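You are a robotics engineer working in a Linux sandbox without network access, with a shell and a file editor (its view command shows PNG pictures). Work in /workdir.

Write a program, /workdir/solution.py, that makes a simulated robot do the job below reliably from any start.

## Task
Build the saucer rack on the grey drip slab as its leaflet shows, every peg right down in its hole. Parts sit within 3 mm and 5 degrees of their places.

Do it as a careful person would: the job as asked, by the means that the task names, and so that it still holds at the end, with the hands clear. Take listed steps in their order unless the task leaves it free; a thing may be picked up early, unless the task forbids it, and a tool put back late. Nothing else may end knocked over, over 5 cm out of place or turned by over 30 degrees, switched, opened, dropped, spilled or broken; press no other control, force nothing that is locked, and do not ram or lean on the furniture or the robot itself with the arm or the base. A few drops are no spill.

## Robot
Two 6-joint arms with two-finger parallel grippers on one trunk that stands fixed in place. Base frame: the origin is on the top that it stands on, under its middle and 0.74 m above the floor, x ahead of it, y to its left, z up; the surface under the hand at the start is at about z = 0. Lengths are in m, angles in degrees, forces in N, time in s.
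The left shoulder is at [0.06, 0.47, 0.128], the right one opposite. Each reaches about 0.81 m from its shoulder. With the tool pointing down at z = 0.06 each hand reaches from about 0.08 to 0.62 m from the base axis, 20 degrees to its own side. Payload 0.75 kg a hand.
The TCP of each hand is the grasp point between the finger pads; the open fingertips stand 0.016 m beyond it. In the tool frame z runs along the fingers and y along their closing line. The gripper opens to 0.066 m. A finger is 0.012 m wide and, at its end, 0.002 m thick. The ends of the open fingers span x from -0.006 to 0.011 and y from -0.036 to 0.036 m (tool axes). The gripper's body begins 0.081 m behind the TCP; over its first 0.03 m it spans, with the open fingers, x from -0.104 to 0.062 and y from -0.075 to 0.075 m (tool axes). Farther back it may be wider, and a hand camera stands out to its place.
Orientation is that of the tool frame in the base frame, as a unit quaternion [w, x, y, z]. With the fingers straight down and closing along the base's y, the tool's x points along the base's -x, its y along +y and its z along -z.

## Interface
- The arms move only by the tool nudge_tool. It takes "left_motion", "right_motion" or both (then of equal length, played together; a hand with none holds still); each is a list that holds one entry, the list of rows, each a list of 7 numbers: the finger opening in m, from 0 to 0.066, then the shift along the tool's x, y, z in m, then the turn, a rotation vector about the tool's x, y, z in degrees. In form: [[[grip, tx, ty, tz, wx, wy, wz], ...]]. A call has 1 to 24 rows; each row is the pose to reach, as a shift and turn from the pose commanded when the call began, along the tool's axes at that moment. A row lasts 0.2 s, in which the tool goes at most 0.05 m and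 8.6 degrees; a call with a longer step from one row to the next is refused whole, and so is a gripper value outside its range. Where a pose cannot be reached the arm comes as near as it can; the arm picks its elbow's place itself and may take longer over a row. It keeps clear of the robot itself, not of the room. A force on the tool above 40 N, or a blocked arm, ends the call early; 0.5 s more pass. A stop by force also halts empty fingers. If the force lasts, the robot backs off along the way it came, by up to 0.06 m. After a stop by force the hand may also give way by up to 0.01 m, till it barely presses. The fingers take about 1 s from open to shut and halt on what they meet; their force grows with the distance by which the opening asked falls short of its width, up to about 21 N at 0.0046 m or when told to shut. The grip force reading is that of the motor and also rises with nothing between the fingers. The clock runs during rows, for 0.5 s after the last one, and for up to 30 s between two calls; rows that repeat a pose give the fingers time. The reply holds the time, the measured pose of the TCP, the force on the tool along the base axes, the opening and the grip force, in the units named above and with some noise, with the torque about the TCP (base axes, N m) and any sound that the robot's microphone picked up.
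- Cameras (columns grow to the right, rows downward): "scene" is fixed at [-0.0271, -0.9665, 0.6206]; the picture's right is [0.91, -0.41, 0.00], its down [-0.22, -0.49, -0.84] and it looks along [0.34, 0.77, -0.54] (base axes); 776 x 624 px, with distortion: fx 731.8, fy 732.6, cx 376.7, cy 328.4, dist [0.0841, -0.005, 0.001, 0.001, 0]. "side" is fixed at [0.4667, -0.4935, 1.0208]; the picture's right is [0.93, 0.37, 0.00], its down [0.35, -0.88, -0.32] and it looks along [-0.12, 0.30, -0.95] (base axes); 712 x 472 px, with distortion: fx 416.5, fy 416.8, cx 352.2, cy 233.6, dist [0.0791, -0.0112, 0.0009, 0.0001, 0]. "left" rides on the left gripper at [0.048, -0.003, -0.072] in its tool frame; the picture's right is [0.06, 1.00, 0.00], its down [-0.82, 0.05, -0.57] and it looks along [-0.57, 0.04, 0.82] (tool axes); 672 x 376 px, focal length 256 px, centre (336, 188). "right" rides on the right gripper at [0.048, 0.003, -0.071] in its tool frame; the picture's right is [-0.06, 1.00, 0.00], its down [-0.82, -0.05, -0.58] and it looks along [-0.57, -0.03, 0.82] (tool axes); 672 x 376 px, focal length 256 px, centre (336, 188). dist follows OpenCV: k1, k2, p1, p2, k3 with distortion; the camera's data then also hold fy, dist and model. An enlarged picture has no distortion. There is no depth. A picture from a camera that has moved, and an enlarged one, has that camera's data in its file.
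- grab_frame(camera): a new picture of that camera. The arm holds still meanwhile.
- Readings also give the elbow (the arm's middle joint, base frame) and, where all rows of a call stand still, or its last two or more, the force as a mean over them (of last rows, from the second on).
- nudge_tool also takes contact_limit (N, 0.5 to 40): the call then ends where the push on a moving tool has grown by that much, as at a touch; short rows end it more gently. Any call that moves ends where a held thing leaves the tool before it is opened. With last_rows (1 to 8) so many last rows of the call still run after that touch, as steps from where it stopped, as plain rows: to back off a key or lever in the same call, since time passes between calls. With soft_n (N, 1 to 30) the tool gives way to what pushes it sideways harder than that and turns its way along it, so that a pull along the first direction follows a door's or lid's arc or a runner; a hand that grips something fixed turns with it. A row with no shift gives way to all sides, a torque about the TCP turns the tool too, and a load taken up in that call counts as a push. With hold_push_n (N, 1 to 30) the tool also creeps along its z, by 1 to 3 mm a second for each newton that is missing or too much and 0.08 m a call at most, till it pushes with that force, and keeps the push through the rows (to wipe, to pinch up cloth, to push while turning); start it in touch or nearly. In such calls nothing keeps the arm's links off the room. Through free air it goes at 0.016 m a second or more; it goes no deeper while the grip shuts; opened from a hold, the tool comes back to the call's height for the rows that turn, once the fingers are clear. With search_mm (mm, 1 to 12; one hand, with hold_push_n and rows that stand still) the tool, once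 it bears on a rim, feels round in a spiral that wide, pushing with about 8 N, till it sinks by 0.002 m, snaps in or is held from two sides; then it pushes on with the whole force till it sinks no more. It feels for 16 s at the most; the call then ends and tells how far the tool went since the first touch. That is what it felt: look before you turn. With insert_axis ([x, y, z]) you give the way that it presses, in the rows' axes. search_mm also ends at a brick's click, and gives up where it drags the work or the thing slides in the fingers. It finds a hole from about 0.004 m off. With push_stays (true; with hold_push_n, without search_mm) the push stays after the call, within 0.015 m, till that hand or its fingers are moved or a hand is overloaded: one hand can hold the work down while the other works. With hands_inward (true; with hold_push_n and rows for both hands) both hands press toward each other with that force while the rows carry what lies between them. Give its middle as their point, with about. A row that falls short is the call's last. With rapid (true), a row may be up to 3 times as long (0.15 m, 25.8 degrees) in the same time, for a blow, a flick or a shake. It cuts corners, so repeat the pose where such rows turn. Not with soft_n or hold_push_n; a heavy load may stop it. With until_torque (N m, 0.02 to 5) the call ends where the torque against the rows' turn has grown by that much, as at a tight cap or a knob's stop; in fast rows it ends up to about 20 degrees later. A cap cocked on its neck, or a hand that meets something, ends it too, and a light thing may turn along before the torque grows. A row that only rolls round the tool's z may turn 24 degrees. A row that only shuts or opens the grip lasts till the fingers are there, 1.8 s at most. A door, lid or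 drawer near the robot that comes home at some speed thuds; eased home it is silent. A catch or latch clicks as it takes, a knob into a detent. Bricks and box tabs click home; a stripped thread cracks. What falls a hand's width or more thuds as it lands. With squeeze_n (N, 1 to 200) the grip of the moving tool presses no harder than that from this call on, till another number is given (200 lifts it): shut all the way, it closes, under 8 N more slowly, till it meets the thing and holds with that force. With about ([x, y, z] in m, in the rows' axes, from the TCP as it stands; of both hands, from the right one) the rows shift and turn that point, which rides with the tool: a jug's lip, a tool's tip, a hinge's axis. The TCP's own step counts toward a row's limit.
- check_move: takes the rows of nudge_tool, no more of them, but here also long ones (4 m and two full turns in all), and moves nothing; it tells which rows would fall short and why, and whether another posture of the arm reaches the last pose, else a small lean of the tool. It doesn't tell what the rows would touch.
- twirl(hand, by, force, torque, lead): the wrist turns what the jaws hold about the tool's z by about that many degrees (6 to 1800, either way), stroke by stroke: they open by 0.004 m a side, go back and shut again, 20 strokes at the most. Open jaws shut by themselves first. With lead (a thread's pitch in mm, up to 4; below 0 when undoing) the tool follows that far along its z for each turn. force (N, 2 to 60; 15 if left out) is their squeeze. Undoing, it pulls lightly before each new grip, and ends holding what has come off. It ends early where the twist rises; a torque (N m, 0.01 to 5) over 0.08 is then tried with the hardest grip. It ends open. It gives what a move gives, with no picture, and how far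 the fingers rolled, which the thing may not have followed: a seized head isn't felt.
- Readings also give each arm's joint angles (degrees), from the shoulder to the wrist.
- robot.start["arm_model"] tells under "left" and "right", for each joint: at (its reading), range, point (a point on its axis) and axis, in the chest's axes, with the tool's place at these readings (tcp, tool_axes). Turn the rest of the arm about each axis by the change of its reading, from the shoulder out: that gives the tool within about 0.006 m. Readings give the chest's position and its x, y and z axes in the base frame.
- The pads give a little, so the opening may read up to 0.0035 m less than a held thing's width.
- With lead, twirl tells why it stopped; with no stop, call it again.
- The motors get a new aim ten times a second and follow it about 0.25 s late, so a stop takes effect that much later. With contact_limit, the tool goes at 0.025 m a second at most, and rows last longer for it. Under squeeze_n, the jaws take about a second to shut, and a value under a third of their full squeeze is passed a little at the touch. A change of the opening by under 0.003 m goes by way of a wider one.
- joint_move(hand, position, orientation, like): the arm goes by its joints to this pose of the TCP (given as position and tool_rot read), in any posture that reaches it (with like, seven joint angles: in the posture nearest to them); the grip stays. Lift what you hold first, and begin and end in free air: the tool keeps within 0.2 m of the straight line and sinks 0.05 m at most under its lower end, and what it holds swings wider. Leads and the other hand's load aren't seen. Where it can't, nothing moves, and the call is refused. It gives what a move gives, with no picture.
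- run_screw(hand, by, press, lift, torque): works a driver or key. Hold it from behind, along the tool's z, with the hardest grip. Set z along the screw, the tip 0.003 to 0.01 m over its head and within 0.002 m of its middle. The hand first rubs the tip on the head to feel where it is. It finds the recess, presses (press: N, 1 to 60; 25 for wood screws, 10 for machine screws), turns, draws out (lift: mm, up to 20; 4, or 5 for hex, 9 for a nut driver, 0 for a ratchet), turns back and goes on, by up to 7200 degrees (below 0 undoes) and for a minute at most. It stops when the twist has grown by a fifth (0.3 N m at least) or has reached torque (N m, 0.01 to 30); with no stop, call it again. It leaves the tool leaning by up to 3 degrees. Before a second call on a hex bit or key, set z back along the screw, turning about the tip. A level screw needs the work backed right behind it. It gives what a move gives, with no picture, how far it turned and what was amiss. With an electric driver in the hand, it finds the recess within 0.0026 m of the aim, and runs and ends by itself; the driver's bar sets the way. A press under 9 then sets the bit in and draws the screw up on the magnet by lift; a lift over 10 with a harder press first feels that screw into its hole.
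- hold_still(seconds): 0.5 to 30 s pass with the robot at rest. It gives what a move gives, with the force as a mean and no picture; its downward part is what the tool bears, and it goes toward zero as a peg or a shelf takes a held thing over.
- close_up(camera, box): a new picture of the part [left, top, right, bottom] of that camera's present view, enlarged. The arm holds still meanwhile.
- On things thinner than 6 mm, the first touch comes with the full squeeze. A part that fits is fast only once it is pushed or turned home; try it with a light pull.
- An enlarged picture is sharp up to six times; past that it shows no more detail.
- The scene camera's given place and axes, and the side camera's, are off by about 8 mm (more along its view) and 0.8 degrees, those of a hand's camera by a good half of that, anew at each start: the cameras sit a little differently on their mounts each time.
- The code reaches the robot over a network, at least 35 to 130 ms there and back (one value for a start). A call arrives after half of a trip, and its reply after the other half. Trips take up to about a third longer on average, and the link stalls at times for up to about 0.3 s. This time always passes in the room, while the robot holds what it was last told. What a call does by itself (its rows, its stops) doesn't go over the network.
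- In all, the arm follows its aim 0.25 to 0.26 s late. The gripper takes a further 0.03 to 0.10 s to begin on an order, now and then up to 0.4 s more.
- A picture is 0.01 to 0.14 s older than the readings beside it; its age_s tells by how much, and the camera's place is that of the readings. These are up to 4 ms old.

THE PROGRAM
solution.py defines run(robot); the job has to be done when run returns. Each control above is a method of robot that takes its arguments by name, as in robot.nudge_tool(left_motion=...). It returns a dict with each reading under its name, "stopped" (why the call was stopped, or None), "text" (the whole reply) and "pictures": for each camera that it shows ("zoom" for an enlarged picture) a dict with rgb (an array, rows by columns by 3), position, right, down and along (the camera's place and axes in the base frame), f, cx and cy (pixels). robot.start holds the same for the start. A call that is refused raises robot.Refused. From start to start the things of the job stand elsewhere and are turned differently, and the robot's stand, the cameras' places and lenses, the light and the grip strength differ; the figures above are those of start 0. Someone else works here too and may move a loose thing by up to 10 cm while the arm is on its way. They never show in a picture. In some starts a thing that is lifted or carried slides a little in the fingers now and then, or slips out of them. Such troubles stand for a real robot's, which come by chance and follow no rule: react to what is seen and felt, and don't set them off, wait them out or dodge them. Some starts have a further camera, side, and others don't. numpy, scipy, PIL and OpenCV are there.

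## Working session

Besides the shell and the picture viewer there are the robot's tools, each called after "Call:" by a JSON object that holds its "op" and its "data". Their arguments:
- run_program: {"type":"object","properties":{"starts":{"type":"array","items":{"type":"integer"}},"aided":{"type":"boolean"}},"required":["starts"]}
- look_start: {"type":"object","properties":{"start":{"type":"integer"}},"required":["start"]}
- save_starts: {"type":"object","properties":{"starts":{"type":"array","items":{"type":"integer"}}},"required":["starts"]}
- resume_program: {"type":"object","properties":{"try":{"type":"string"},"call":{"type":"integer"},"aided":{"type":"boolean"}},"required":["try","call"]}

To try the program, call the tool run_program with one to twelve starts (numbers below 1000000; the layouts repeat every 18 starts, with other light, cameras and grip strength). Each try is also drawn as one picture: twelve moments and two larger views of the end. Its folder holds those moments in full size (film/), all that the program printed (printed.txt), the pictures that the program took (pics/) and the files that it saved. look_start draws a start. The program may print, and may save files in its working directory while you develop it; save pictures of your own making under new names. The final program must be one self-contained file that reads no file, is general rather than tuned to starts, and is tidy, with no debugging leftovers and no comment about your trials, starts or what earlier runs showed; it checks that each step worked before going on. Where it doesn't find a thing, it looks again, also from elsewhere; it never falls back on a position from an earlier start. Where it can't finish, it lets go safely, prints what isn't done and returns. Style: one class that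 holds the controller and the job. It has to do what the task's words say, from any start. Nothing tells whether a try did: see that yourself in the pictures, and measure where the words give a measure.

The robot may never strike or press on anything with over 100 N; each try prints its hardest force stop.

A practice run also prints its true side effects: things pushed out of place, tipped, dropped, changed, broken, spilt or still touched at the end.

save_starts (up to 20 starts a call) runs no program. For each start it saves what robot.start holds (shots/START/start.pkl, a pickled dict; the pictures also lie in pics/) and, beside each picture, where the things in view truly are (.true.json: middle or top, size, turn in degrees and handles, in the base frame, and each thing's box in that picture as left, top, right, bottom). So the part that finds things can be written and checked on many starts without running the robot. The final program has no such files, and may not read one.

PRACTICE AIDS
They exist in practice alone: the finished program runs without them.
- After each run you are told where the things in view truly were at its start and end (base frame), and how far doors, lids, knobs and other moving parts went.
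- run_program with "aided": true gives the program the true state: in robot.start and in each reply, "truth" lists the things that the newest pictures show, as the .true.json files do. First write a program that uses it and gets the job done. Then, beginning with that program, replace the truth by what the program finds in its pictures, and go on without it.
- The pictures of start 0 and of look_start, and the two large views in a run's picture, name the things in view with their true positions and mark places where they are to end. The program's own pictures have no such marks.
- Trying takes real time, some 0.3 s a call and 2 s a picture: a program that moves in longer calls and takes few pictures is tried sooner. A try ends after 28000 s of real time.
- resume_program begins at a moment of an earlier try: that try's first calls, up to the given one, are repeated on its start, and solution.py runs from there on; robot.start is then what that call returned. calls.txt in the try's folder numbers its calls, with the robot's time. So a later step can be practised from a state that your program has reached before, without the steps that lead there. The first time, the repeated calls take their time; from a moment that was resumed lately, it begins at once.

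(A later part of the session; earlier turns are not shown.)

```bash
cd /workdir; cat src/a_base.py src/b_class.py
```

```text
"""Builds the saucer rack: rails, short pegs, tall pegs, handle bars, teaspoon holder.

The hand camera's pictures are matched with edge models of the parts. One Kalman filter holds the
poses of all parts and the calibration of the arms, so every move is planned in the true frame.
Poses are 4 x 4 matrices, lengths are in metres and angles in radians.
"""
from contextlib import suppress
from functools import cache
from itertools import combinations, islice
from operator import itemgetter
from types import SimpleNamespace as Record

import cv2
import numpy as np
from scipy import ndimage
from scipy.spatial import ConvexHull
from scipy.spatial.transform import Rotation

MM = 0.001
DEG = np.pi / 180
UP = np.array([0.0, 0.0, 1.0])

# Kinds of edge: outlines of wood, of the slab and of the peg holder, rims of holes, outlines of wood
# in the hand's shadow and of the fingers. BARE is the colour of the empty table.
WOOD, SLATE, TEAL, HOLE, SHADED, DARK, BARE = range(7)
# By how many pixels each kind of edge seems to lie outside its true place, and how sharp it is.
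EDGE_BIAS = np.array([-0.2, -0.2, -0.45, -0.23, -0.1])
EDGE_WIDTH = np.array([0.5, 1.2, 0.8, 0.5, 0.5]) * MM
# What one picture cannot tell about a part: shift, turn and a common offset of its edges in pixels.
MODEL_ERROR = np.array([0.1 * MM] * 3 + [0.05 * DEG] * 3 + [0.25])

# The rack, in the slab's frame (x towards the ring). A part's origin is the middle of its underside.
SLAB_TOP = 12 * MM
RAIL_X, RAIL_Y = -36 * MM, 40 * MM
RING_X = 116 * MM
SHORT_HOLES = (-40 * MM, 0.0, 40 * MM)
TALL_HOLES = (-80 * MM, 80 * MM)
SHOULDER = 100 * MM
HOLDER_HOLES = [(44 * MM * i, 22 * MM * j, 6 * MM) for i in range(-2, 3) for j in (-1, 1)]
# Where a part takes the foot or the hole of the next one.
SOCKETS = {"rail": [(x, 0, 0) for x in SHORT_HOLES + TALL_HOLES], "tall peg": [(0, 0, SHOULDER)]}
COUNTS = {"holder": 1, "rail": 2, "cup": 1, "bar": 2, "tall peg": 4, "short peg": 6}

# boxes: (low corner, high corner); rods: (x, y, foot, top, radius, chamfer below, chamfer above);
# holes: (x, z, radius); all in mm.
SHAPES = {
    "slab": Record(edge=SLATE, boxes=[((-157.75, -61.65, 2.3), (157.75, 61.65, 10.05))], rods=[], holes=[]),
    "pins": Record(edge=WOOD, boxes=[], holes=[],
                   rods=[(x, y, 12, 26, 4, 0, 1.1) for x in (-139, 67) for y in (-40, 40)]),
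    "holder": Record(edge=TEAL, boxes=[((-106, -39.9, 0), (106, 39.9, 21.8))], rods=[], holes=[]),
    "rail": Record(edge=WOOD, boxes=[((-114, -11.05, 0), (114, 11.05, 17.85))], rods=[],
                   holes=[(x, 17.85, 5.45) for x in (-80, -40, 0, 40, 80)]
                   + [(x, 17.85, 4.65) for x in (-103, 103)]),
    "bar": Record(edge=WOOD, boxes=[((-53.9, -8.85, 0.2), (53.9, 8.85, 11.8))], rods=[],
                  holes=[(x, 12, 4) for x in (-40, 40)]),
    "short peg": Record(edge=WOOD, boxes=[], holes=[], rods=[(0, 0, 0, 70, 5, 1.4, 1.4)]),
    "tall peg": Record(edge=WOOD, boxes=[], holes=[],
                       rods=[(0, 0, 0, 100, 5, 1.4, 0.5), (0, 0, 100, 112, 3.15, 0, 1.25)]),
    "cup": Record(edge=WOOD, boxes=[], holes=[(0, 80, 23.8)], rods=[(0, 0, 0, 80, 27, 0.5, 1.0)]),
}

# The hand in the tool frame, in mm. For a finger, y counts outwards from its gripping face.
OPEN = 0.066
FINGER_EDGES = [((7.15, 2.83, 16), (12.0, 11.8, -6.5), (1, 1, 0)),
                ((7.15, -0.08, 16), (-2.4, -0.11, 16), (0, -1, 1)),
                ((-2.4, -0.11, 16), (-15.8, 3.63, -20.8), (-1, -1, 0))]
FINGER_HULLS = [
    [(7.2, 0, 16), (7.2, 2.9, 16), (-2.4, 0, 16), (-2.4, 2.9, 16), (16, 4, -25), (16, 19.2, -25),
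     (-19.2, 4.5, -30), (-19.2, 21, -30)],
    [(16, 4, -25), (16, 22, -25), (22, 5, -33), (22, 24, -33), (27, 6, -42), (27, 26, -42),
     (25, 7, -55), (25, 26, -55), (-19.2, 4.5, -30), (-19.2, 22, -30), (-32, 7, -60), (-32, 26, -60)]]
HAND_BOXES = [((-34, -58, -82), (22, 58, -58)), ((-36, -76, -130), (22, 76, -76)),
              ((-108, -26, -165), (-30, 26, -80)), ((20, -13, -94), (66, 16, -62)),
              ((-38, -38, -235), (38, 38, -130))]
PAD = np.array([2, 0, 11]) * MM
CAMERA_SPOT = np.array([48, 0, -71]) * MM

# How the parts are handled, in mm. depth: how far a part sinks onto its seat; feet: the holes or the
# foot that must meet it; points: where to hold it; core: a line inside it; speed: how fast to carry it;
# stop: where the hand stops above its seat to look, along the tool's x and y and upwards.
HANDLING = {
    "rail": Record(depth=14, feet=(-103, 103), speed=0.6, stop=(0, 0, 16), core=((-100, 0, 14), (100, 0, 14)),
                   points=[(x, 0, z) for z in (9, 18.5) for x in (0, 20, -20, 45, -45)]),
    "short peg": Record(depth=18, feet=(0,), speed=1, stop=(-15, 0, 35), core=((0, 0, 25), (0, 0, 60)),
                        points=[(0, 0, 56), (0, 0, 63), (0, 0, 46)]),
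    "tall peg": Record(depth=18, feet=(0,), speed=1, stop=(-15, 0, 35), core=((0, 0, 78), (0, 0, 100)),
                       points=[(0, 0, 78), (0, 0, 92), (0, 0, 60)]),
    "bar": Record(depth=12, feet=(-40, 40), speed=1, stop=(0, 55, 35), core=((-30, 0, 6), (30, 0, 6)),
                  points=[(x, 0, 7.5) for x in (0, 15, -15)]),
    "cup": Record(depth=6, feet=(0,), speed=0.5, stop=(0, 0, 16), core=((0, 0, 30), (0, 0, 70)),
                  points=[(0, 0, 62), (0, 0, 50)]),
}
PITCHES = np.array([0, 10, -10, 18, -18, 25, -25, 32, 38, -35, 45, -45, 55, -55, 65, 90]) * DEG
# How a part enters its seat: the point that is centred (0 is its first foot, 1 its last), and the
# heights of its feet in mm before and after that. A bar takes one tip first, since tips can give way.
LEVEL_ENTRY = [(0.5, 3, -6)]
BAR_ENTRY = [(0, (3, 10), (-4, 3)), (1, (-4, 3), -5)]
# Sideways offsets in mm for one attempt after the other to find a seat.
OFFSETS = [(0, 0), (0, 0), (0, 0), (-0.8, 0), (0.8, 0), (0, -0.8), (0, 0.8)]
# The cost of a grip above which a part is first moved to a better place.
AWKWARD = 6.0
# How many steps the job may take in all, and how many of them may fail in a row.
MOST_STEPS, MOST_SETBACKS = 60, 9

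# The elbow's angle below which an arm is too stretched to steer.
LEAST_BEND = 24 * DEG
# How far each joint trails its aim through friction, before it is learnt, and the play of the tool.
DEAD_BAND = np.array([0.27, 0.55, 0.45, 0.13, 0.08, 0.25]) * DEG
BASE_ERROR = np.array([3 * MM, 3 * MM, 2 * MM] + [0.6 * DEG] * 3)
JOINT_ERROR = np.array([1.5, 1.2, 1.2, 4, 4, 4]) * DEG
ARM_PLAY = np.array([0.4 * MM] * 3 + [0.12 * DEG] * 3)

# Standard deviations of a part's pose: found flat on the table, found in any pose, sitting in a seat,
# and added at each step.
ON_TABLE = np.array([5 * MM, 5 * MM, 0.05 * MM, 0.02 * DEG, 0.02 * DEG, 3 * DEG])
ASTRAY = np.array([2 * MM] * 3 + [3 * DEG] * 3)
SEATED = np.array([0.6 * MM, 0.6 * MM, 0.15 * MM, 0.1 * DEG, 0.1 * DEG, 0.4 * DEG])
DRIFT = np.array([0.15 * MM, 0.15 * MM, 0.03 * MM, 0.02 * DEG, 0.02 * DEG, 0.05 * DEG])
# How freely a fit may shift and turn a part about the table's axes: in any way, or keeping it level.
ANY_WAY = np.ones(6)
LEVEL = np.array([1, 1, 0.002, 0.001, 0.001, 1])
# Standard deviations for a held part, in the tool's axes: just gripped, bent by a load, after a slip, and else.
GRIPPED = np.array([0.7 * MM, 0.6 * MM, 0.7 * MM, 1.0 * DEG, 1.2 * DEG, 0.7 * DEG])
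BENT = np.array([0.7 * MM, 0.7 * MM, 0.7 * MM, 2.0 * DEG, 2.0 * DEG, 0.7 * DEG])
SLIPPED = np.array([1.2 * MM, 0.3 * MM, 1.5 * MM, 0.4 * DEG, 1.5 * DEG, 0.3 * DEG])
CREEP = np.array([0.15 * MM, 0.1 * MM, 0.4 * MM, 0.15 * DEG, 0.4 * DEG, 0.1 * DEG])

# Where a hand looks from: x, y, z, then yaw and pitch in degrees. The second round of the search
# looks from other sides and farther out.
SEARCH = [[(0.24, -0.21, 0.31, 0, 3), (0.22, -0.05, 0.28, 20, 12), (0.33, -0.04, 0.27, 60, 20),
           (0.28, -0.15, 0.27, 90, 10), (0.22, -0.30, 0.28, 90, 0), (0.38, -0.14, 0.27, 0, 15),
           (0.38, -0.30, 0.30, 0, 12), (0.42, -0.48, 0.30, 0, 10), (0.27, -0.33, 0.30, -90, 0),
           (0.27, -0.47, 0.30, 0, 0), (0.17, -0.22, 0.30, 0, -15)],
          [(0.27, -0.24, 0.27, 0, 0), (0.16, -0.10, 0.28, 90, 10), (0.15, 0.0, 0.27, 60, 25),
           (0.28, 0.0, 0.26, 75, 28), (0.38, -0.08, 0.26, 45, 25), (0.40, -0.22, 0.27, 70, 10),
           (0.43, -0.36, 0.29, -30, 10), (0.36, -0.50, 0.29, -60, 10), (0.24, -0.55, 0.30, -60, 0),
           (0.22, -0.34, 0.27, -70, -5), (0.18, -0.26, 0.27, 110, 0), (0.33, -0.20, 0.25, -60, 0)]]
LEFT_VIEWS = [(0.24, 0.10, 0.27, -90, 12), (0.20, 0.06, 0.25, -45, 10), (0.36, 0.10, 0.25, -110, 10),
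              (0.30, 0.10, 0.22, -20, 15)]
INSPECTION = [(-0.03, 0.0, 0.22, 0, 5), (0.0, 0.06, 0.22, -90, 5), (0.0, -0.06, 0.22, 90, 5)]

# The part of the table that is searched, as a grid of points.
CELL = 2 * MM
CELLS = np.moveaxis(np.mgrid[0:0.72:CELL, -0.7:0.3:CELL, 0:1], 0, -1)[:, :, 0]


# ---------------------------------------------------------------- poses

def turn(vector):
    """The rotation matrix of a rotation vector."""
    return cv2.Rodrigues(np.asarray(vector, float))[0]


def nearest_rotation(matrix):
    return Rotation.from_matrix(matrix).as_matrix()


def pose(position=(0, 0, 0), rotation=None):
    result = np.eye(4)
    result[:3, 3] = position
    if rotation is not None:
        result[:3, :3] = rotation
    return result


def flat(x, y, z=0.0, yaw=0.0):
    """An upright pose."""
    return pose((x, y, z), turn(yaw * UP))


def inverse(frame):
    return pose(-frame[:3, :3].T @ frame[:3, 3], frame[:3, :3].T)


def apply(frame, points):
    return np.asarray(points) @ frame[:3, :3].T + frame[:3, 3]


def shifted(frame, shift):
    return pose(frame[:3, 3] + shift, frame[:3, :3])


def from_step(step):
    """The pose given by a shift and a rotation vector."""
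    return pose(step[:3], turn(step[3:]))


def to_step(frame):
    return np.r_[frame[:3, 3], Rotation.from_matrix(frame[:3, :3]).as_rotvec()]


def adjoint(frame):
    """Turns a small step in a frame's own axes into a shift of the world's origin and a turn."""
    result = np.kron(np.eye(2), frame[:3, :3])
    result[:3, 3:] = np.cross(frame[:3, 3], frame[:3, :3].T).T
    return result


def between(start, end, share):
    return start @ from_step(share * to_step(inverse(start) @ end))


def apart(first, second):
    """The distance and the angle between two poses."""
    step = to_step(inverse(first) @ second)
    return np.linalg.norm(step[:3]), np.linalg.norm(step[3:])


def heading(frame):
    return np.arctan2(frame[1, 0], frame[0, 0])


def lean_of(frame):
    return np.arccos(np.clip(frame[2, 2], -1, 1))


def pointing_down(yaw, pitch=0.0, roll=0.0):
    """A tool orientation. The camera looks towards yaw; a positive pitch swings the fingers that way."""
    return turn(yaw * UP) @ np.diag([-1.0, 1.0, -1.0]) @ turn([0, -pitch, 0]) @ turn([roll, 0, 0])


def spread(shift, angle):
    """Six standard deviations from shifts in mm and angles in degrees (each one value or three)."""
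    return np.r_[np.broadcast_to(shift, 3) * MM, np.broadcast_to(angle, 3) * DEG]


# ---------------------------------------------------------------- kinematics

def forward(arm, joints):
    """The tool's pose relative to the shoulder, and the direction and a point of each joint axis."""
    links = (0 * UP, arm.upper, 0 * UP, arm.fore * UP, 0 * UP, arm.hand * UP)
    rotation, point, axes, points = np.eye(3), np.zeros(3), [], []
    for angle, axis, link in zip(joints, np.eye(3)[[2, 1, 1, 2, 1, 2]], links):
        axes.append(rotation @ axis)
        points.append(point)
        rotation = rotation @ turn(angle * axis)
        point = point + rotation @ link
    return pose(point, rotation), np.array(axes), np.array(points)


def backward(arm, tool):
    """The elbow-up joint angles for a tool pose relative to the shoulder; stretched if too far."""
    wrist = tool[:3, 3] - arm.hand * tool[:3, 2]
    upper, span = np.linalg.norm(arm.upper), np.linalg.norm(wrist)
    cosine = (span ** 2 - upper ** 2 - arm.fore ** 2) / (2 * upper * arm.fore)
    bend, crank = np.arccos(np.clip(cosine, -1, 1)), np.arctan2(arm.upper[0], arm.upper[2])
    waist = np.arctan2(wrist[1], wrist[0])
    shoulder = (np.arctan2(np.hypot(wrist[0], wrist[1]), wrist[2]) - crank
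                - np.arctan2(arm.fore * np.sin(bend), upper + arm.fore * np.cos(bend)))
    rest = (turn(waist * UP) @ turn([0, shoulder + bend + crank, 0])).T @ tool[:3, :3]
    return np.array([waist, shoulder, bend + crank, np.arctan2(rest[1, 2], rest[0, 2]),
                     np.arccos(np.clip(rest[2, 2], -1, 1)), np.arctan2(rest[2, 1], -rest[2, 0])])


def row_lengths(path, tool_of):
    """The length of each step of a joint path, as a share of the longest row that the robot takes."""
    tools = [tool_of(joints) for joints in path]
    return np.array([np.max(np.divide(apart(a, b), (0.048, 8.3 * DEG))) for a, b in zip(tools, tools[1:])])


def paced(path, tool_of, speed):
    """Joint positions along a path, one for each row, easing in and out. Speed 1 is nearly the top."""
    along = np.r_[0, np.cumsum(row_lengths(path, tool_of) + 1e-9)]
    rows = np.arange(int(along[-1] / (0.85 * speed)) + 3) + 1
    steps = np.minimum(np.minimum(rows / 2, rows[::-1] / 3), 1)
    marks = np.cumsum(steps) / steps.sum() * along[-1]
    return np.transpose([np.interp(marks, along, column) for column in np.transpose(path)])


def within_row_limits(path, tool_of):
    """The path after its first point, with steps that are too long for a row split up."""
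    return [point for a, b, length in zip(path, path[1:], row_lengths(path, tool_of))
            for point in np.linspace(a, b, int(length) + 2)[1:]]


# ---------------------------------------------------------------- shapes

@cache
def bounds(kind):
    """The low and the high corner of a box around a part."""
    shape = SHAPES[kind]
    corners = [corner for box in shape.boxes for corner in box]
    for x, y, foot, top, radius, _, _ in shape.rods:
        corners += [(x - radius, y - radius, foot), (x + radius, y + radius, top)]
    return np.min(corners, 0) * MM, np.max(corners, 0) * MM


def centre_of(kind):
    return np.mean(bounds(kind), 0)


def box_outline(eye, low, high, kind, step):
    """Samples (points, tangents, outward directions, kinds) on the outline of a box seen from eye."""
    corners, pieces = np.array([low, high]), []
    for along in range(3):
        b, c = (along + 1) % 3, (along + 2) % 3
        count = max(2, int((high[along] - low[along]) / step))
        for i, j in ((0, 0), (0, 1), (1, 0), (1, 1)):
            out = np.zeros(3)
            out[b], out[c] = 2 * i - 1, 2 * j - 1
            if ((eye[b] - corners[i, b]) * out[b] > 0) == ((eye[c] - corners[j, c]) * out[c] > 0):
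                continue
            points = np.zeros((count, 3))
            points[:, along] = np.linspace(low[along] + 3 * MM, high[along] - 3 * MM, count)
            points[:, b], points[:, c] = corners[i, b], corners[j, c]
            pieces.append((points, np.tile(np.eye(3)[along], (count, 1)), np.tile(out, (count, 1)),
< truncated lines 307-705 >
... "bar", "short peg"):
        turns += [flipped(kind) @ twin for twin in turns]
    return turns


@cache
def leans():
    """How a peg can stand in a wide hole: upright, or leaning on the rim in any direction."""
    pivot = pose(8 * MM * UP)
    turns = [turn(yaw * UP) @ (lean, 0, 0) for lean in (7 * DEG, 13 * DEG) for yaw in np.arange(0, 360, 20) * DEG]
    return np.array([pivot @ pose(rotation=turn(vector)) @ inverse(pivot) for vector in [0 * UP, *turns]])


@cache
def holds(kind):
    """The tool's possible poses in a part's frame, with their costs, cheapest first.

    A rail or a bar that lies on its side can also be held across its thickness, and the cup from its
    closed end. It costs more to hold a round part so that the camera misses its side.
    """
    points, result = np.array(HANDLING[kind].points) * MM, []
    spots = [(0.3 * rank, pose(point)) for rank, point in enumerate(points)]
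    if SHAPES[kind].boxes:
        _, half_width, height = bounds(kind)[1]
        spots += [(6 + 15 * abs(x), from_step([x, 2 * MM - half_width, height / 2, 90 * DEG, 0, 0]))
                  for x in np.unique(points[:, 0])]
    if kind == "cup":
        spots += [(1, flipped(kind) @ pose(points[0]))]
    for cost, spot in spots:
        for pitch in PITCHES:
            hold = spot @ pose(rotation=pointing_down(0, pitch)) @ pose(-PAD)
            foot = inverse(hold)[:3, 3] - CAMERA_SPOT
            unseen = ("peg" in kind) * (3 * (pitch < 0) + 3 * (np.arctan2(-foot[0], foot[2]) < 4 * DEG))
            unseen += 3 * (kind == "cup" and pitch < -12 * DEG)
            result.append((cost + 2 * abs(pitch) + unseen, hold))
    return sorted(result, key=itemgetter(0))


def drawn_back(tool, height):
    """A tool pose raised by a height, in the plane of the fingers' faces."""
    way = UP - tool[2, 1] * tool[:3, 1]
    return shifted(tool, height * way / way[2])


def lowest_point(place, kind):
    return min(apply(place, piece.points)[:, 2].min() for piece in part_solids(kind))


def above_floor(tool, place, kind):
    """A tool pose, drawn back so that the open fingers stay above what a part at this place lies on."""
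    tips = min(apply(tool, finger_points(FINGER_HULLS[0][:4], opening(kind), side))[:, 2].min()
               for side in (-1, 1))
    return drawn_back(tool, max(0, lowest_point(place, kind) + 1.5 * MM - tips))


def loose(kind, place):
    """A part that is no member of the estimate, to try a pose with."""
    return Record(kind=kind, parent=None, link=np.eye(4), local=place)


def others(parts, *without):
    return [part for part in parts if all(part is not other for other in without)]


def new_seat(kind, parent, local, depth, facing=None):
    """A place for a part. Where there is a choice, the fingers close across the facing direction."""
    return Record(kind=kind, parent=parent, local=local, depth=depth * MM, facing=facing)


def leaflet_steps():
    """The kind and the place on the slab of each part, in the order of the leaflet."""
    sides = (RAIL_Y, -RAIL_Y)
    steps = [("rail", flat(RAIL_X, -y, SLAB_TOP)) for y in sides]
    for kind, holes in (("short peg", SHORT_HOLES), ("tall peg", TALL_HOLES)):
        steps += [(kind, flat(RAIL_X + x, y, SLAB_TOP)) for y in sides for x in holes]
    steps += [("bar", flat(RAIL_X + x, 0, SLAB_TOP + SHOULDER, 90 * DEG)) for x in TALL_HOLES]
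    return steps + [("cup", flat(RING_X, 0, SLAB_TOP))]
# ---------------------------------------------------------------- the robot and the job

class RackBuilder:
    """Holds the arms, the estimate of the scene and the steps of the job."""

    def __init__(self, robot):
        self.robot = robot
        self.covariance = np.zeros((0, 0))
        self.frames, self.parts, self.seats, self.cards = [], [], [], []
        self.setbacks, self.avoided, self.tried = 0, [], []
        self.slab, self.unfound, self.bare = None, None, np.zeros(CELLS.shape[:2])
        self.right, self.left = self.new_arm("right"), self.new_arm("left")

    # ------------------------------------------------------------ the estimate

    def new_slot(self, deviation):
        size = len(self.covariance)
        self.covariance = np.pad(self.covariance, (0, 6))
        self.covariance[size:, size:] = np.diag(deviation ** 2)
        return slice(size, size + 6)

    def new_frame(self, parent, local, deviation, **fields):
        """A frame of the estimate. Its pose is that of its parent, times link, times local."""
        frame = Record(slot=self.new_slot(deviation), parent=parent, link=np.eye(4), local=local, **fields)
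        self.frames.append(frame)
        return frame

    def new_part(self, kind, parent, local, deviation):
        part = self.new_frame(parent, local, deviation, kind=kind)
        self.parts.append(part)
        return part

    def forget(self, part):
        """Drops a part from the estimate, with all that stands in it."""
        self.parts = [other for other in others(self.parts, part) if other.parent is not part]

    def known(self, kind):
        return [part for part in self.parts if part.kind == kind]

    def missing(self):
        return [kind for kind, count in COUNTS.items() for _ in range(count - len(self.known(kind)))]

    def attach(self, frame, parent, local, deviation, about=None):
        """Gives a frame a new parent and forgets what was known about it."""
        frame.parent, frame.local = parent, local
        self.covariance[frame.slot] = self.covariance[:, frame.slot] = 0
        self.loosen(frame, deviation, about)

    def loosen(self, frame, deviation, about=None):
        """Adds doubt about a frame's pose, in its own axes or in those of a pose in its parent."""
        spreads = adjoint(np.eye(4) if about is None else inverse(frame.local) @ about) * deviation
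        self.covariance[frame.slot, frame.slot] += spreads @ spreads.T

    def where(self, frame):
        return np.eye(4) if frame is None else self.where(frame.parent) @ frame.link @ frame.local

    def twists(self, frame):
        """How a frame moves in the world (shift of the origin, turn) with each entry of the state."""
        if frame is None:
            return np.zeros((6, len(self.covariance)))
        result = self.twists(frame.parent)
        result[:, frame.slot] = adjoint(self.where(frame))
        if frame is self.right or frame is self.left:
            _, axes, points = forward(frame, frame.joints + frame.offsets)
            result[:, frame.offset_slot] = (adjoint(frame.parent.local)
                                            @ np.c_[np.cross(points, axes), axes].T)
        return result

    def amend(self, step):
        for frame in self.frames:
            frame.local = frame.local @ from_step(step[frame.slot])
        for arm in (self.right, self.left):
            arm.offsets = arm.offsets + step[arm.offset_slot]
            arm.link = forward(arm, arm.joints + arm.offsets)[0]

    def set_joints(self, arm, joints):
        """Takes a joint reading. The arm's local pose is its play, which fades as the arm moves."""
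        kept = np.exp(-np.linalg.norm(joints - arm.joints) / (40 * DEG))
        arm.local = from_step(kept * to_step(arm.local))
        self.covariance[arm.slot] *= kept
        self.covariance[:, arm.slot] *= kept
        self.loosen(arm, np.sqrt(1 - kept ** 2) * ARM_PLAY)
        arm.joints, arm.link = joints, forward(arm, joints + arm.offsets)[0]

    def new_arm(self, name):
        start = self.robot.start
        model = start["arm_model"][name]
        points = np.array(model["point"])
        shoulder, upper = points[1] + start["chest position"], points[3] - points[1]
        crank = np.arctan2(upper @ np.cross(model["axis"][1], UP), upper[2]) - model["at"][1] * DEG
        base = self.new_frame(None, pose(shoulder), BASE_ERROR)
        arm = self.new_frame(base, np.eye(4), ARM_PLAY, name=name, shoulder=shoulder, held=None, camera=None)
        arm.upper = np.linalg.norm(upper) * np.array([np.sin(crank), 0, np.cos(crank)])
        arm.fore, arm.hand = np.linalg.norm(points[5] - points[3]), np.linalg.norm(model["tcp"] - points[5])
        arm.limits = np.delete(model["range"], 2, 0) * DEG + [4 * DEG, -4 * DEG]
        arm.limits[4, 0] = 12 * DEG
        arm.offsets, arm.offset_slot = np.zeros(6), self.new_slot(JOINT_ERROR)
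        reading = pose(model["tcp"] + shoulder - points[1], nearest_rotation(np.transpose(model["tool_axes"])))
        arm.joints = backward(arm, shifted(reading, -shoulder))
        arm.link = forward(arm, arm.joints)[0]
        arm.given_mount = inverse(reading) @ camera_pose(start["pictures"][name])
        arm.gap, arm.grip, arm.width = start[name + "_finger_gap"], OPEN, 0.0
        arm.aim, arm.band = arm.joints.copy(), DEAD_BAND.copy()
        arm.doubt = np.array([np.diag([band, 0.3 * band]) ** 2 for band in DEAD_BAND])
        return arm

    def tool_at(self, arm, joints):
        """The true tool pose at these joint readings."""
        return arm.parent.local @ forward(arm, joints + arm.offsets)[0] @ arm.local

    def joints_for(self, arm, tool):
        """The joint readings at which the tool truly has this pose, or None where it is out of reach."""
        joints = backward(arm, inverse(arm.parent.local) @ tool @ inverse(arm.local)) - arm.offsets
        usable = (joints > arm.limits[:, 0]).all() and (joints < arm.limits[:, 1]).all()
        return joints if usable and joints[2] > LEAST_BEND else None

    # ------------------------------------------------------------ moving an arm

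    def call(self, control, **arguments):
        try:
            return getattr(self.robot, control)(**arguments)
        except self.robot.Refused as refusal:
            raise RuntimeError(f"{control} was refused: {refusal}") from refusal

    def take_reading(self, arm, reply):
        w, x, y, z = reply[arm.name + "_tool_rot"]
        tool = pose(reply[arm.name + "_position"] - arm.shoulder, Rotation.from_quat([x, y, z, w]).as_matrix())
        self.set_joints(arm, backward(arm, tool))
        arm.gap = reply[arm.name + "_finger_gap"]

    def send(self, arm, aims, grips=None, **options):
        """Plays one row for each aim of the joints. Raises RuntimeError if the call is cut short."""
        grips = [arm.grip] * len(aims) if grips is None else grips
        for first in range(0, len(aims), 24):
            origin, rows = inverse(forward(arm, arm.aim)[0]), []
            for aim, grip in zip(aims[first:first + 24], grips[first:first + 24]):
                step = to_step(origin @ forward(arm, aim)[0])
                rows.append([float(grip), *step[:3].tolist(), *(step[3:] / DEG).tolist()])
            reply = self.call("nudge_tool", **{arm.name + "_motion": [rows]}, **options)
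            arm.aim, arm.grip = aim, grip
            self.take_reading(arm, reply)
            if reply["stopped"] or "out of reach" in reply["text"]:
                arm.aim = arm.joints.copy()
                arm.doubt[:, 0, 0] = (1.5 * DEG) ** 2
                raise RuntimeError(f"the {arm.name} arm was stopped: {reply['stopped'] or 'out of reach'}")
            if arm.held and not arm.grip and not self.holds_it(arm):
                raise RuntimeError(f"the {arm.held.kind} has left the fingers")
        return reply

    def holds_it(self, arm):
        """Whether the shut fingers stand as far apart as the part that they were to take is wide."""
        return -4.5 * MM < arm.gap - arm.width < 2 * MM

    def follow(self, arm, legs, speed=1.0, free=True, **options):
        """Moves along legs of joint positions, with each joint's aim ahead by its band of friction."""
        def tool_of(joints):
            return forward(arm, joints)[0]

        start = reached = arm.joints
        aims, way = [], np.zeros(6)
        for leg in legs:
            for point in paced([reached, *leg], tool_of, speed):
                moving = np.abs(point - reached) > 0.04 * DEG
                way, reached = np.where(moving, np.sign(point - reached), way), np.where(moving, point, reached)
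                aims += [reached + way * arm.band] if aims else [start + way * arm.band, reached + way * arm.band]
        reply = self.send(arm, within_row_limits([arm.aim, *aims, aims[-1]], tool_of), **options)
        change = 0.01 * np.linalg.norm(reached - start)
        arm.doubt += np.diag([change + 0.04 * DEG, 0.3 * change + 0.01 * DEG]) ** 2
        if free:
            if reply[arm.name + "_wrist_force"][2] > 10 and (self.where(arm) - self.tool_at(arm, reached))[2, 3] > 0.006:
                raise RuntimeError(f"the {arm.name} hand has met something on its way down")
            self.learn_friction(arm, way, 0.1 * DEG + 0.15 * np.linalg.norm(aims[-1] - aims[-2]))
        return reply

    def learn_friction(self, arm, way, scatter):
        """Refines each joint's aim and band from how far it trails the aim after a free move."""
        arm.aim = arm.aim.copy()
        for joint in np.flatnonzero(way):
            slope, doubt = np.array([1.0, way[joint]]), arm.doubt[joint]
            gain = doubt @ slope / (slope @ doubt @ slope + scatter ** 2)
            surprise = arm.aim[joint] - arm.joints[joint] - way[joint] * arm.band[joint]
            arm.aim[joint] -= gain[0] * surprise
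            arm.band[joint] = max(arm.band[joint] + gain[1] * surprise, 0)
            arm.doubt[joint] = doubt - np.outer(gain, slope @ doubt)

    def straight(self, arm, start, goal):
        """The joint positions along a straight line of the tool, or None if one is out of reach."""
        distance, angle = apart(start, goal)
        count = 1 + int(distance / (8 * MM) + angle / (5 * DEG))
        path = [self.leaning_into_reach(arm, between(start, goal, (k + 1) / count)) for k in range(count)]
        return None if any(joints is None for joints in path) else path

    def go_straight(self, arm, goal, speed=0.5, free=True, **options):
        path = self.straight(arm, self.where(arm), goal)
        if path is None:
            raise RuntimeError(f"the {arm.name} hand cannot reach its goal")
        return self.follow(arm, [path], speed, free, **options)

    def unfold(self, arm, goal):
        """Takes a stretched arm to a pose by its joints, since the tool cannot be steered from there."""
        joints = self.joints_for(arm, goal)
        tool = shifted(forward(arm, joints)[0], arm.shoulder)
        x, y, z, w = Rotation.from_matrix(tool[:3, :3]).as_quat().tolist()
        self.take_reading(arm, self.call("joint_move", hand=arm.name, position=tool[:3, 3].tolist(),
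                                         orientation=[w, x, y, z], like=[0, 0, 0, 90, 0, 90, 0]))
        arm.aim = joints

    def set_grip(self, arm, opening):
        """Opens or shuts the fingers while the joints rest in the middle of their bands."""
        relax = within_row_limits([arm.aim, arm.joints], lambda joints: forward(arm, joints)[0])
        return self.send(arm, [*relax, *[arm.joints] * 3], [arm.grip] * len(relax) + [opening] * 3)
```

```bash
cd /workdir; sed -n 300,560p src/a_base.py
```

```text
            out[b], out[c] = 2 * i - 1, 2 * j - 1
            if ((eye[b] - corners[i, b]) * out[b] > 0) == ((eye[c] - corners[j, c]) * out[c] > 0):
                continue
            points = np.zeros((count, 3))
            points[:, along] = np.linspace(low[along] + 3 * MM, high[along] - 3 * MM, count)
            points[:, b], points[:, c] = corners[i, b], corners[j, c]
            pieces.append((points, np.tile(np.eye(3)[along], (count, 1)), np.tile(out, (count, 1)),
                           np.full(count, kind)))
    return pieces


def circle(centre, radius, count, kind):
    angles = (np.arange(count) + 0.5) * 2 * np.pi / count
    out = np.c_[np.cos(angles), np.sin(angles), np.zeros(count)]
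    return centre + radius * out, np.cross(UP, out), out, np.full(count, kind)


def rod_outline(eye, rod, step):
    """Samples on the outline of an upright wooden rod with chamfered ends."""
    x, y, foot, top, radius, below, above = rod
    towards, pieces = eye[:2] - (x, y), []
    distance = np.linalg.norm(towards)
    if distance > 1.05 * radius:
        count = max(2, int((top - foot) / step))
        heights = foot + below + (np.arange(count) + 0.5) / count * (top - foot - below - above)
        for side in (-1, 1):
            angle = np.arctan2(towards[1], towards[0]) + side * np.arccos(radius / distance)
            out = np.array([np.cos(angle), np.sin(angle), 0.0])
            pieces.append((np.array([x, y, 0]) + radius * out + heights[:, None] * UP,
                           np.tile(UP, (count, 1)), np.tile(out, (count, 1)), np.full(count, WOOD)))
    count = max(16, int(4 * np.pi * radius / step))
    for height, chamfer, way in ((foot, below, -1), (top, above, 1)):
        rims = [(radius, height - way * chamfer, (1, 0), (1, way)),
                (radius - chamfer, height, (1, way), (0, way))]
        for size, z, face_a, face_b in rims:
            points, tangents, out, kinds = circle(np.array([x, y, z]), size, count, WOOD)
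            sight = np.c_[((eye - points) * out).sum(1), (eye - points)[:, 2]]
            keep = (sight @ face_a > 0) != (sight @ face_b > 0)
            out = out * (face_a[0] + face_b[0]) + (face_a[1] + face_b[1]) * UP
            pieces.append((points[keep], tangents[keep], out[keep], kinds[keep]))
    return pieces


def outline(kind, eye, step):
    """All edge samples of a part seen from eye, in the part's frame."""
    shape, pieces = SHAPES[kind], []
    for low, high in shape.boxes:
        pieces += box_outline(eye, np.array(low) * MM, np.array(high) * MM, shape.edge, 1.5 * step)
    for rod in shape.rods:
        pieces += rod_outline(eye, np.array(rod) * MM, step)
    for x, z, radius in np.reshape(shape.holes, (-1, 3)) * MM:
        if eye[2] > z + 0.3 * np.hypot(eye[0] - x, eye[1]):
            pieces.append(circle(np.array([x, 0, z]), radius, int(np.clip(8 * radius / step, 8, 24)), HOLE))
    return [np.concatenate(column) for column in zip(*pieces)]


def entry(kind, eye, rays, shrink=0.3 * MM):
    """For each ray eye + t * ray, the t at which it enters the part, or infinity."""
    shape, first = SHAPES[kind], np.full(len(rays), np.inf)
    rays = np.where(np.abs(rays) < 1e-9, 1e-9, rays)
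    for low, high in shape.boxes:
        a, b = (np.array(low) * MM + shrink - eye) / rays, (np.array(high) * MM - shrink - eye) / rays
        near, far = np.minimum(a, b).max(1), np.maximum(a, b).min(1)
        first = np.where((near < far) & (far > 0), np.minimum(first, near), first)
    for rod in shape.rods:
        x, y, foot, top, radius, below, above = np.array(rod) * MM
        offset = eye[:2] - (x, y)
        a, b = (rays[:, :2] ** 2).sum(1), rays[:, :2] @ offset
        square = b * b - a * (offset @ offset - (radius - shrink) ** 2)
        root = np.sqrt(np.maximum(square, 0))
        low = (foot + (max(shrink, below) if below else 0) - eye[2]) / rays[:, 2]
        high = (top - max(shrink, above) - eye[2]) / rays[:, 2]
        near = np.maximum((-b - root) / a, np.minimum(low, high))
        far = np.minimum((-b + root) / a, np.maximum(low, high))
        first = np.where((square > 0) & (near < far) & (far > 0), np.minimum(first, near), first)
    return first


def finger_points(points, gap, side):
    return (np.array(points) * MM + [0, gap / 2, 0]) * [1, side, 1]


# ---------------------------------------------------------------- pictures

def table_white(rgb):
    """The colour of the white table top, taken from the bright quarter of a picture."""
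    pixels = rgb.reshape(-1, 3)[::5].astype(float)
    brightness = pixels.sum(1)
    return np.median(pixels[brightness >= np.percentile(brightness, 75)], 0)


def camera_pose(picture):
    axes = np.array([picture["right"], picture["down"], picture["along"]]).T
    return pose(picture["position"], nearest_rotation(axes))


def make_view(picture, white):
    """A picture as three channels: warmth (red less blue), greenness and brightness."""
    rgb = cv2.GaussianBlur(picture["rgb"].astype(np.float32), (0, 0), 0.7) / np.float32(white)
    channels = np.dstack([rgb[..., 0] - rgb[..., 2], rgb[..., 1] - rgb[..., 0], rgb.mean(2)])
    return Record(channels=channels, masks={}, focal=picture["f"], size=np.array(rgb.shape[1::-1]),
                  centre=np.array([picture["cx"], picture["cy"]]) - 0.5)


def colour_mask(view, colour):
    """Where a view shows wood, the slab's grey, the holder's teal or the bare table."""
    warm, green, light = np.moveaxis(view.channels, 2, 0)
    if colour == WOOD:
        return (warm > np.clip(light - 0.2, 0.06, 0.25) * light) & (green + 0.85 * warm > -0.01)
    if colour == SLATE:
        return (warm < -0.07 * light) & (warm > -0.35 * light) & (light > 0.27) & (green < 0.06)
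    if colour == TEAL:
        return (green > 0.12 * light) & (warm < 0.1 * light) & (-warm < 1.4 * green)
    contrast = cv2.morphologyEx(light, cv2.MORPH_GRADIENT, np.ones((5, 5), np.uint8))
    return (light > 0.6) & (np.abs(warm) < 0.07) & (np.abs(green) < 0.05) & (contrast < 0.1)


def project(view, points):
    return view.centre + view.focal * points[..., :2] / np.maximum(points[..., 2:], MM)


def sample(image, pixels):
    pixels = pixels.astype(np.float32)
    return cv2.remap(image, pixels[..., 0], pixels[..., 1], cv2.INTER_LINEAR,
                     borderMode=cv2.BORDER_REPLICATE)


def edge_normals(view, points, tangents, outward):
    """The pixels of edge samples given in the camera frame, and their outward normals."""
    pixels = project(view, points)
    normals = (project(view, points + 1e-4 * tangents) - pixels)[:, ::-1] * [1, -1]
    normals /= np.linalg.norm(normals, axis=1, keepdims=True) + 1e-12
    way = (normals * (project(view, points + 1e-4 * outward) - pixels)).sum(1)
    return pixels, normals * np.where(way < 0, -1, 1)[:, None]


def pixel_slopes(view, points, normals):
    """How far a sample moves along its normal for each metre that it moves in the camera frame."""
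    depth = points[:, 2:]
    return view.focal / depth * np.c_[normals, -(normals * points[:, :2]).sum(1) / depth[:, 0]]


def find_edges(view, pixels, normals, kinds, reach):
    """Along each normal: the offset of the best edge of its kind, and its strength from 0 to 1."""
    half = int(np.ceil(np.max(reach))) + 4
    steps = np.arange(-half, half + 1.0)
    kinds, reach = kinds[:, None], np.reshape(reach, (-1, 1))
    aside = normals[:, ::-1] * [1, -1] * np.select([kinds == SLATE, kinds == HOLE], [3.0, 0.4], 1.0)
    lines = pixels[:, None] + steps[:, None] * normals[:, None]
    warm, green, light = np.moveaxis(
        sum(sample(view.channels, lines + k * aside[:, None]) for k in (-1, 0, 1)) / 3, 2, 0)
    cases = [kinds == WOOD, kinds == SLATE, kinds == TEAL]
    signal = np.select(cases, [warm / 0.1, -warm / 0.06, green / 0.07], -light / 0.12)
    fall = signal[:, 2:-4] - signal[:, 4:-2]
    fall = np.where(kinds == SLATE, (fall + signal[:, 1:-5] - signal[:, 5:-1]) / 2, fall)
    warmer = (warm[:, 2:-4] - warm[:, 4:-2]) / 0.1
    fall = np.maximum(fall, np.select([kinds == SHADED, kinds == HOLE], [warmer, -warmer], fall))
    hue_in, hue_out = (warm / light)[:, :-6], (warm / light)[:, 6:]
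    light_in, light_out, green_in = light[:, :-6], light[:, 6:], green[:, :-6]
    likely = np.select(
        cases + [kinds == HOLE, kinds == SHADED],
        [(hue_in > 0.15) & (hue_out < 0.6 * hue_in),
         (hue_in < -0.06) & (hue_out > -0.07) & (hue_out < 0.12) & (light_in > 0.33) & (green_in < 0.06),
         (green_in > 0.12 * light_in) & (hue_out < 0.15),
         (hue_out > 0.2) | ((hue_out > 0.05) & (light_out < 0.4)),
         (light_in < 0.45) | (hue_in > 0.15)],
        (light_in < 0.5) & (hue_in < 0.1))
    steps = steps[3:-3]
    peak = np.zeros(fall.shape, bool)
    peak[:, 1:-1] = (fall[:, 1:-1] >= fall[:, :-2]) & (fall[:, 1:-1] > fall[:, 2:])
    score = np.where(peak & likely & (fall > 0.25) & (np.abs(steps) <= reach + 0.5),
                     np.minimum(fall, 1.5 + 0.1 * fall) * np.exp(-0.5 * (steps / reach) ** 2), 0)
    rows, best = np.arange(len(pixels)), np.clip(score.argmax(1), 1, len(steps) - 2)
    a, b, c = fall[rows, best - 1], fall[rows, best], fall[rows, best + 1]
    offsets = steps[best] + np.clip(0.5 * (a - c) / np.minimum(a - 2 * b + c, -1e-6), -0.5, 0.5)
    return offsets, np.where(score[rows, best] > 0, np.minimum(b, 1.0), 0.0)


def silhouette(view, bodies):
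    """The pixels that convex bodies cover, with a margin. Their corners are in the camera frame."""
    mask = np.zeros(view.size[::-1], np.uint8)
    for corners in bodies:
        pixels = np.clip(project(view, corners), -9e3, 9e3)
        cv2.fillConvexPoly(mask, cv2.convexHull(pixels.astype(np.int32)), 1)
    width = 2 * int(3 + view.focal / 130) + 1
    return cv2.dilate(mask, np.ones((width, width), np.uint8)) > 0


def in_sight(view, pixels, hidden):
    """Which pixels lie in the picture and outside a mask of hidden ones."""
    column, row = np.moveaxis(np.clip(np.rint(pixels), 0, view.size - 1).astype(int), -1, 0)
    return ((pixels > 4) & (pixels < view.size - 5)).all(-1) & ~hidden[row, column]


def in_shadow(points, kinds):
    """The kinds of edge for samples on a held part, given in the tool's frame."""
    deep = (points[..., 2] < 8 * MM) & (np.linalg.norm(points, axis=-1) < 60 * MM)
    return np.where(deep & (kinds == WOOD), SHADED, kinds)


def find_slip(view, mount, kind, local, most_pivot):
    """The held part's pose after the slide and pivot that explain a view best, and what they gain."""
    seen = inverse(mount) @ local
    points, tangents, outward, kinds = outline(kind, inverse(seen)[:3, 3], np.ptp(bounds(kind), 0).max() / 50)
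    normals = edge_normals(view, apply(seen, points), tangents @ seen[:3, :3].T, outward @ seen[:3, :3].T)[1]
    slides = np.mgrid[-6:7:2, 0:1, -24:25].reshape(3, -1).T * MM
    best, still = (-np.inf, None), 0
    for pivot in np.arange(-most_pivot, most_pivot + 1) * DEG:
        turned = pose(PAD) @ from_step([0, 0, 0, 0, pivot, 0]) @ pose(-PAD) @ local
        moved = apply(turned, points) + slides[:, None]
        ahead = apply(inverse(mount), moved)
        pixels, margin = project(view, ahead), normals * 0.8 * MM * view.focal / ahead[..., 2:]
        inner, outer = sample(view.channels, pixels - margin), sample(view.channels, pixels + margin)
        warmer, darker = (inner - outer)[..., 0] / 0.12, (outer - inner)[..., 2] / 0.15
        role = in_shadow(moved, kinds)
        edge = np.where(role == WOOD, warmer, np.maximum(darker, np.where(role == HOLE, -warmer, warmer)))
        empty = (role != HOLE) & (inner[..., 2] > 0.45) & (inner[..., 0] < 0.08 * inner[..., 2])
        scores = (np.where(empty, -2, np.clip(edge, 0, 1) - 1) * in_sight(view, pixels, view.hidden)).sum(1)
        scores -= np.abs(slides / MM) @ (0.5, 0, 0.15) + 0.15 * abs(pivot) / DEG
        still = still if pivot else scores[len(slides) // 2]
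        if scores.max() > best[0]:
            best = scores.max(), shifted(turned, slides[scores.argmax()])
    return best[1], best[0] - still


def fit_mount(view, given, gap):
    """The camera's true pose on the hand, from the fingers' outlines, and the share of them found."""
    pieces = []
    for side in (-1, 1):
        for (start, end, out), count in zip(FINGER_EDGES, (24, 8, 24)):
            start, end = finger_points([start, end], gap, side)
            margin = 2 * MM / np.linalg.norm(end - start)
            pieces.append((np.linspace(start, end, 101)[np.linspace(100 * margin, 100 - 100 * margin,
                                                                    count).astype(int)],
                           np.tile(end - start, (count, 1)), np.tile(out, (count, 1)) * [1, side, 1]))
    points, tangents, outward = (np.concatenate(column) for column in zip(*pieces))

    def seen_from(mount):
        local = apply(inverse(mount), points)
        return (local, *edge_normals(view, local, tangents @ mount[:3, :3], outward @ mount[:3, :3]))

    local, _, normals = seen_from(given)
    shifts = np.mgrid[-12:13:1.5, -12:13:1.5, -15:16:3].reshape(3, -1).T * MM
    pixels = project(view, local - (shifts @ given[:3, :3])[:, None])
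    light = np.clip(view.channels[..., 2], 0.3, 0.55)
    contrast = sum(sample(light, pixels + d * normals) - sample(light, pixels - d * normals) for d in (3, 6))
    step = np.r_[shifts[contrast.sum(1).argmax()] @ given[:3, :3], 0, 0, 0]
    for reach in (10, 7, 4, 3, 2, 2):
        local, pixels, normals = seen_from(given @ from_step(step))
        offsets, strength = find_edges(view, pixels, normals, np.full(len(pixels), DARK), reach)
        slopes = pixel_slopes(view, local, normals)
        jacobian = -np.c_[slopes, np.cross(local, slopes)]
        weighted = jacobian.T * strength / (1 + (3 * offsets / reach) ** 2) / 0.3 ** 2
        prior = np.diag(spread(5, 0.35) ** -2.0)
        step += np.linalg.solve(weighted @ jacobian + prior, weighted @ offsets - prior @ step)
    return given @ from_step(step), np.mean((strength > 0) & (np.abs(offsets) < 1))


# ---------------------------------------------------------------- maps of the table

def beyond_footprint(kind, points):
```

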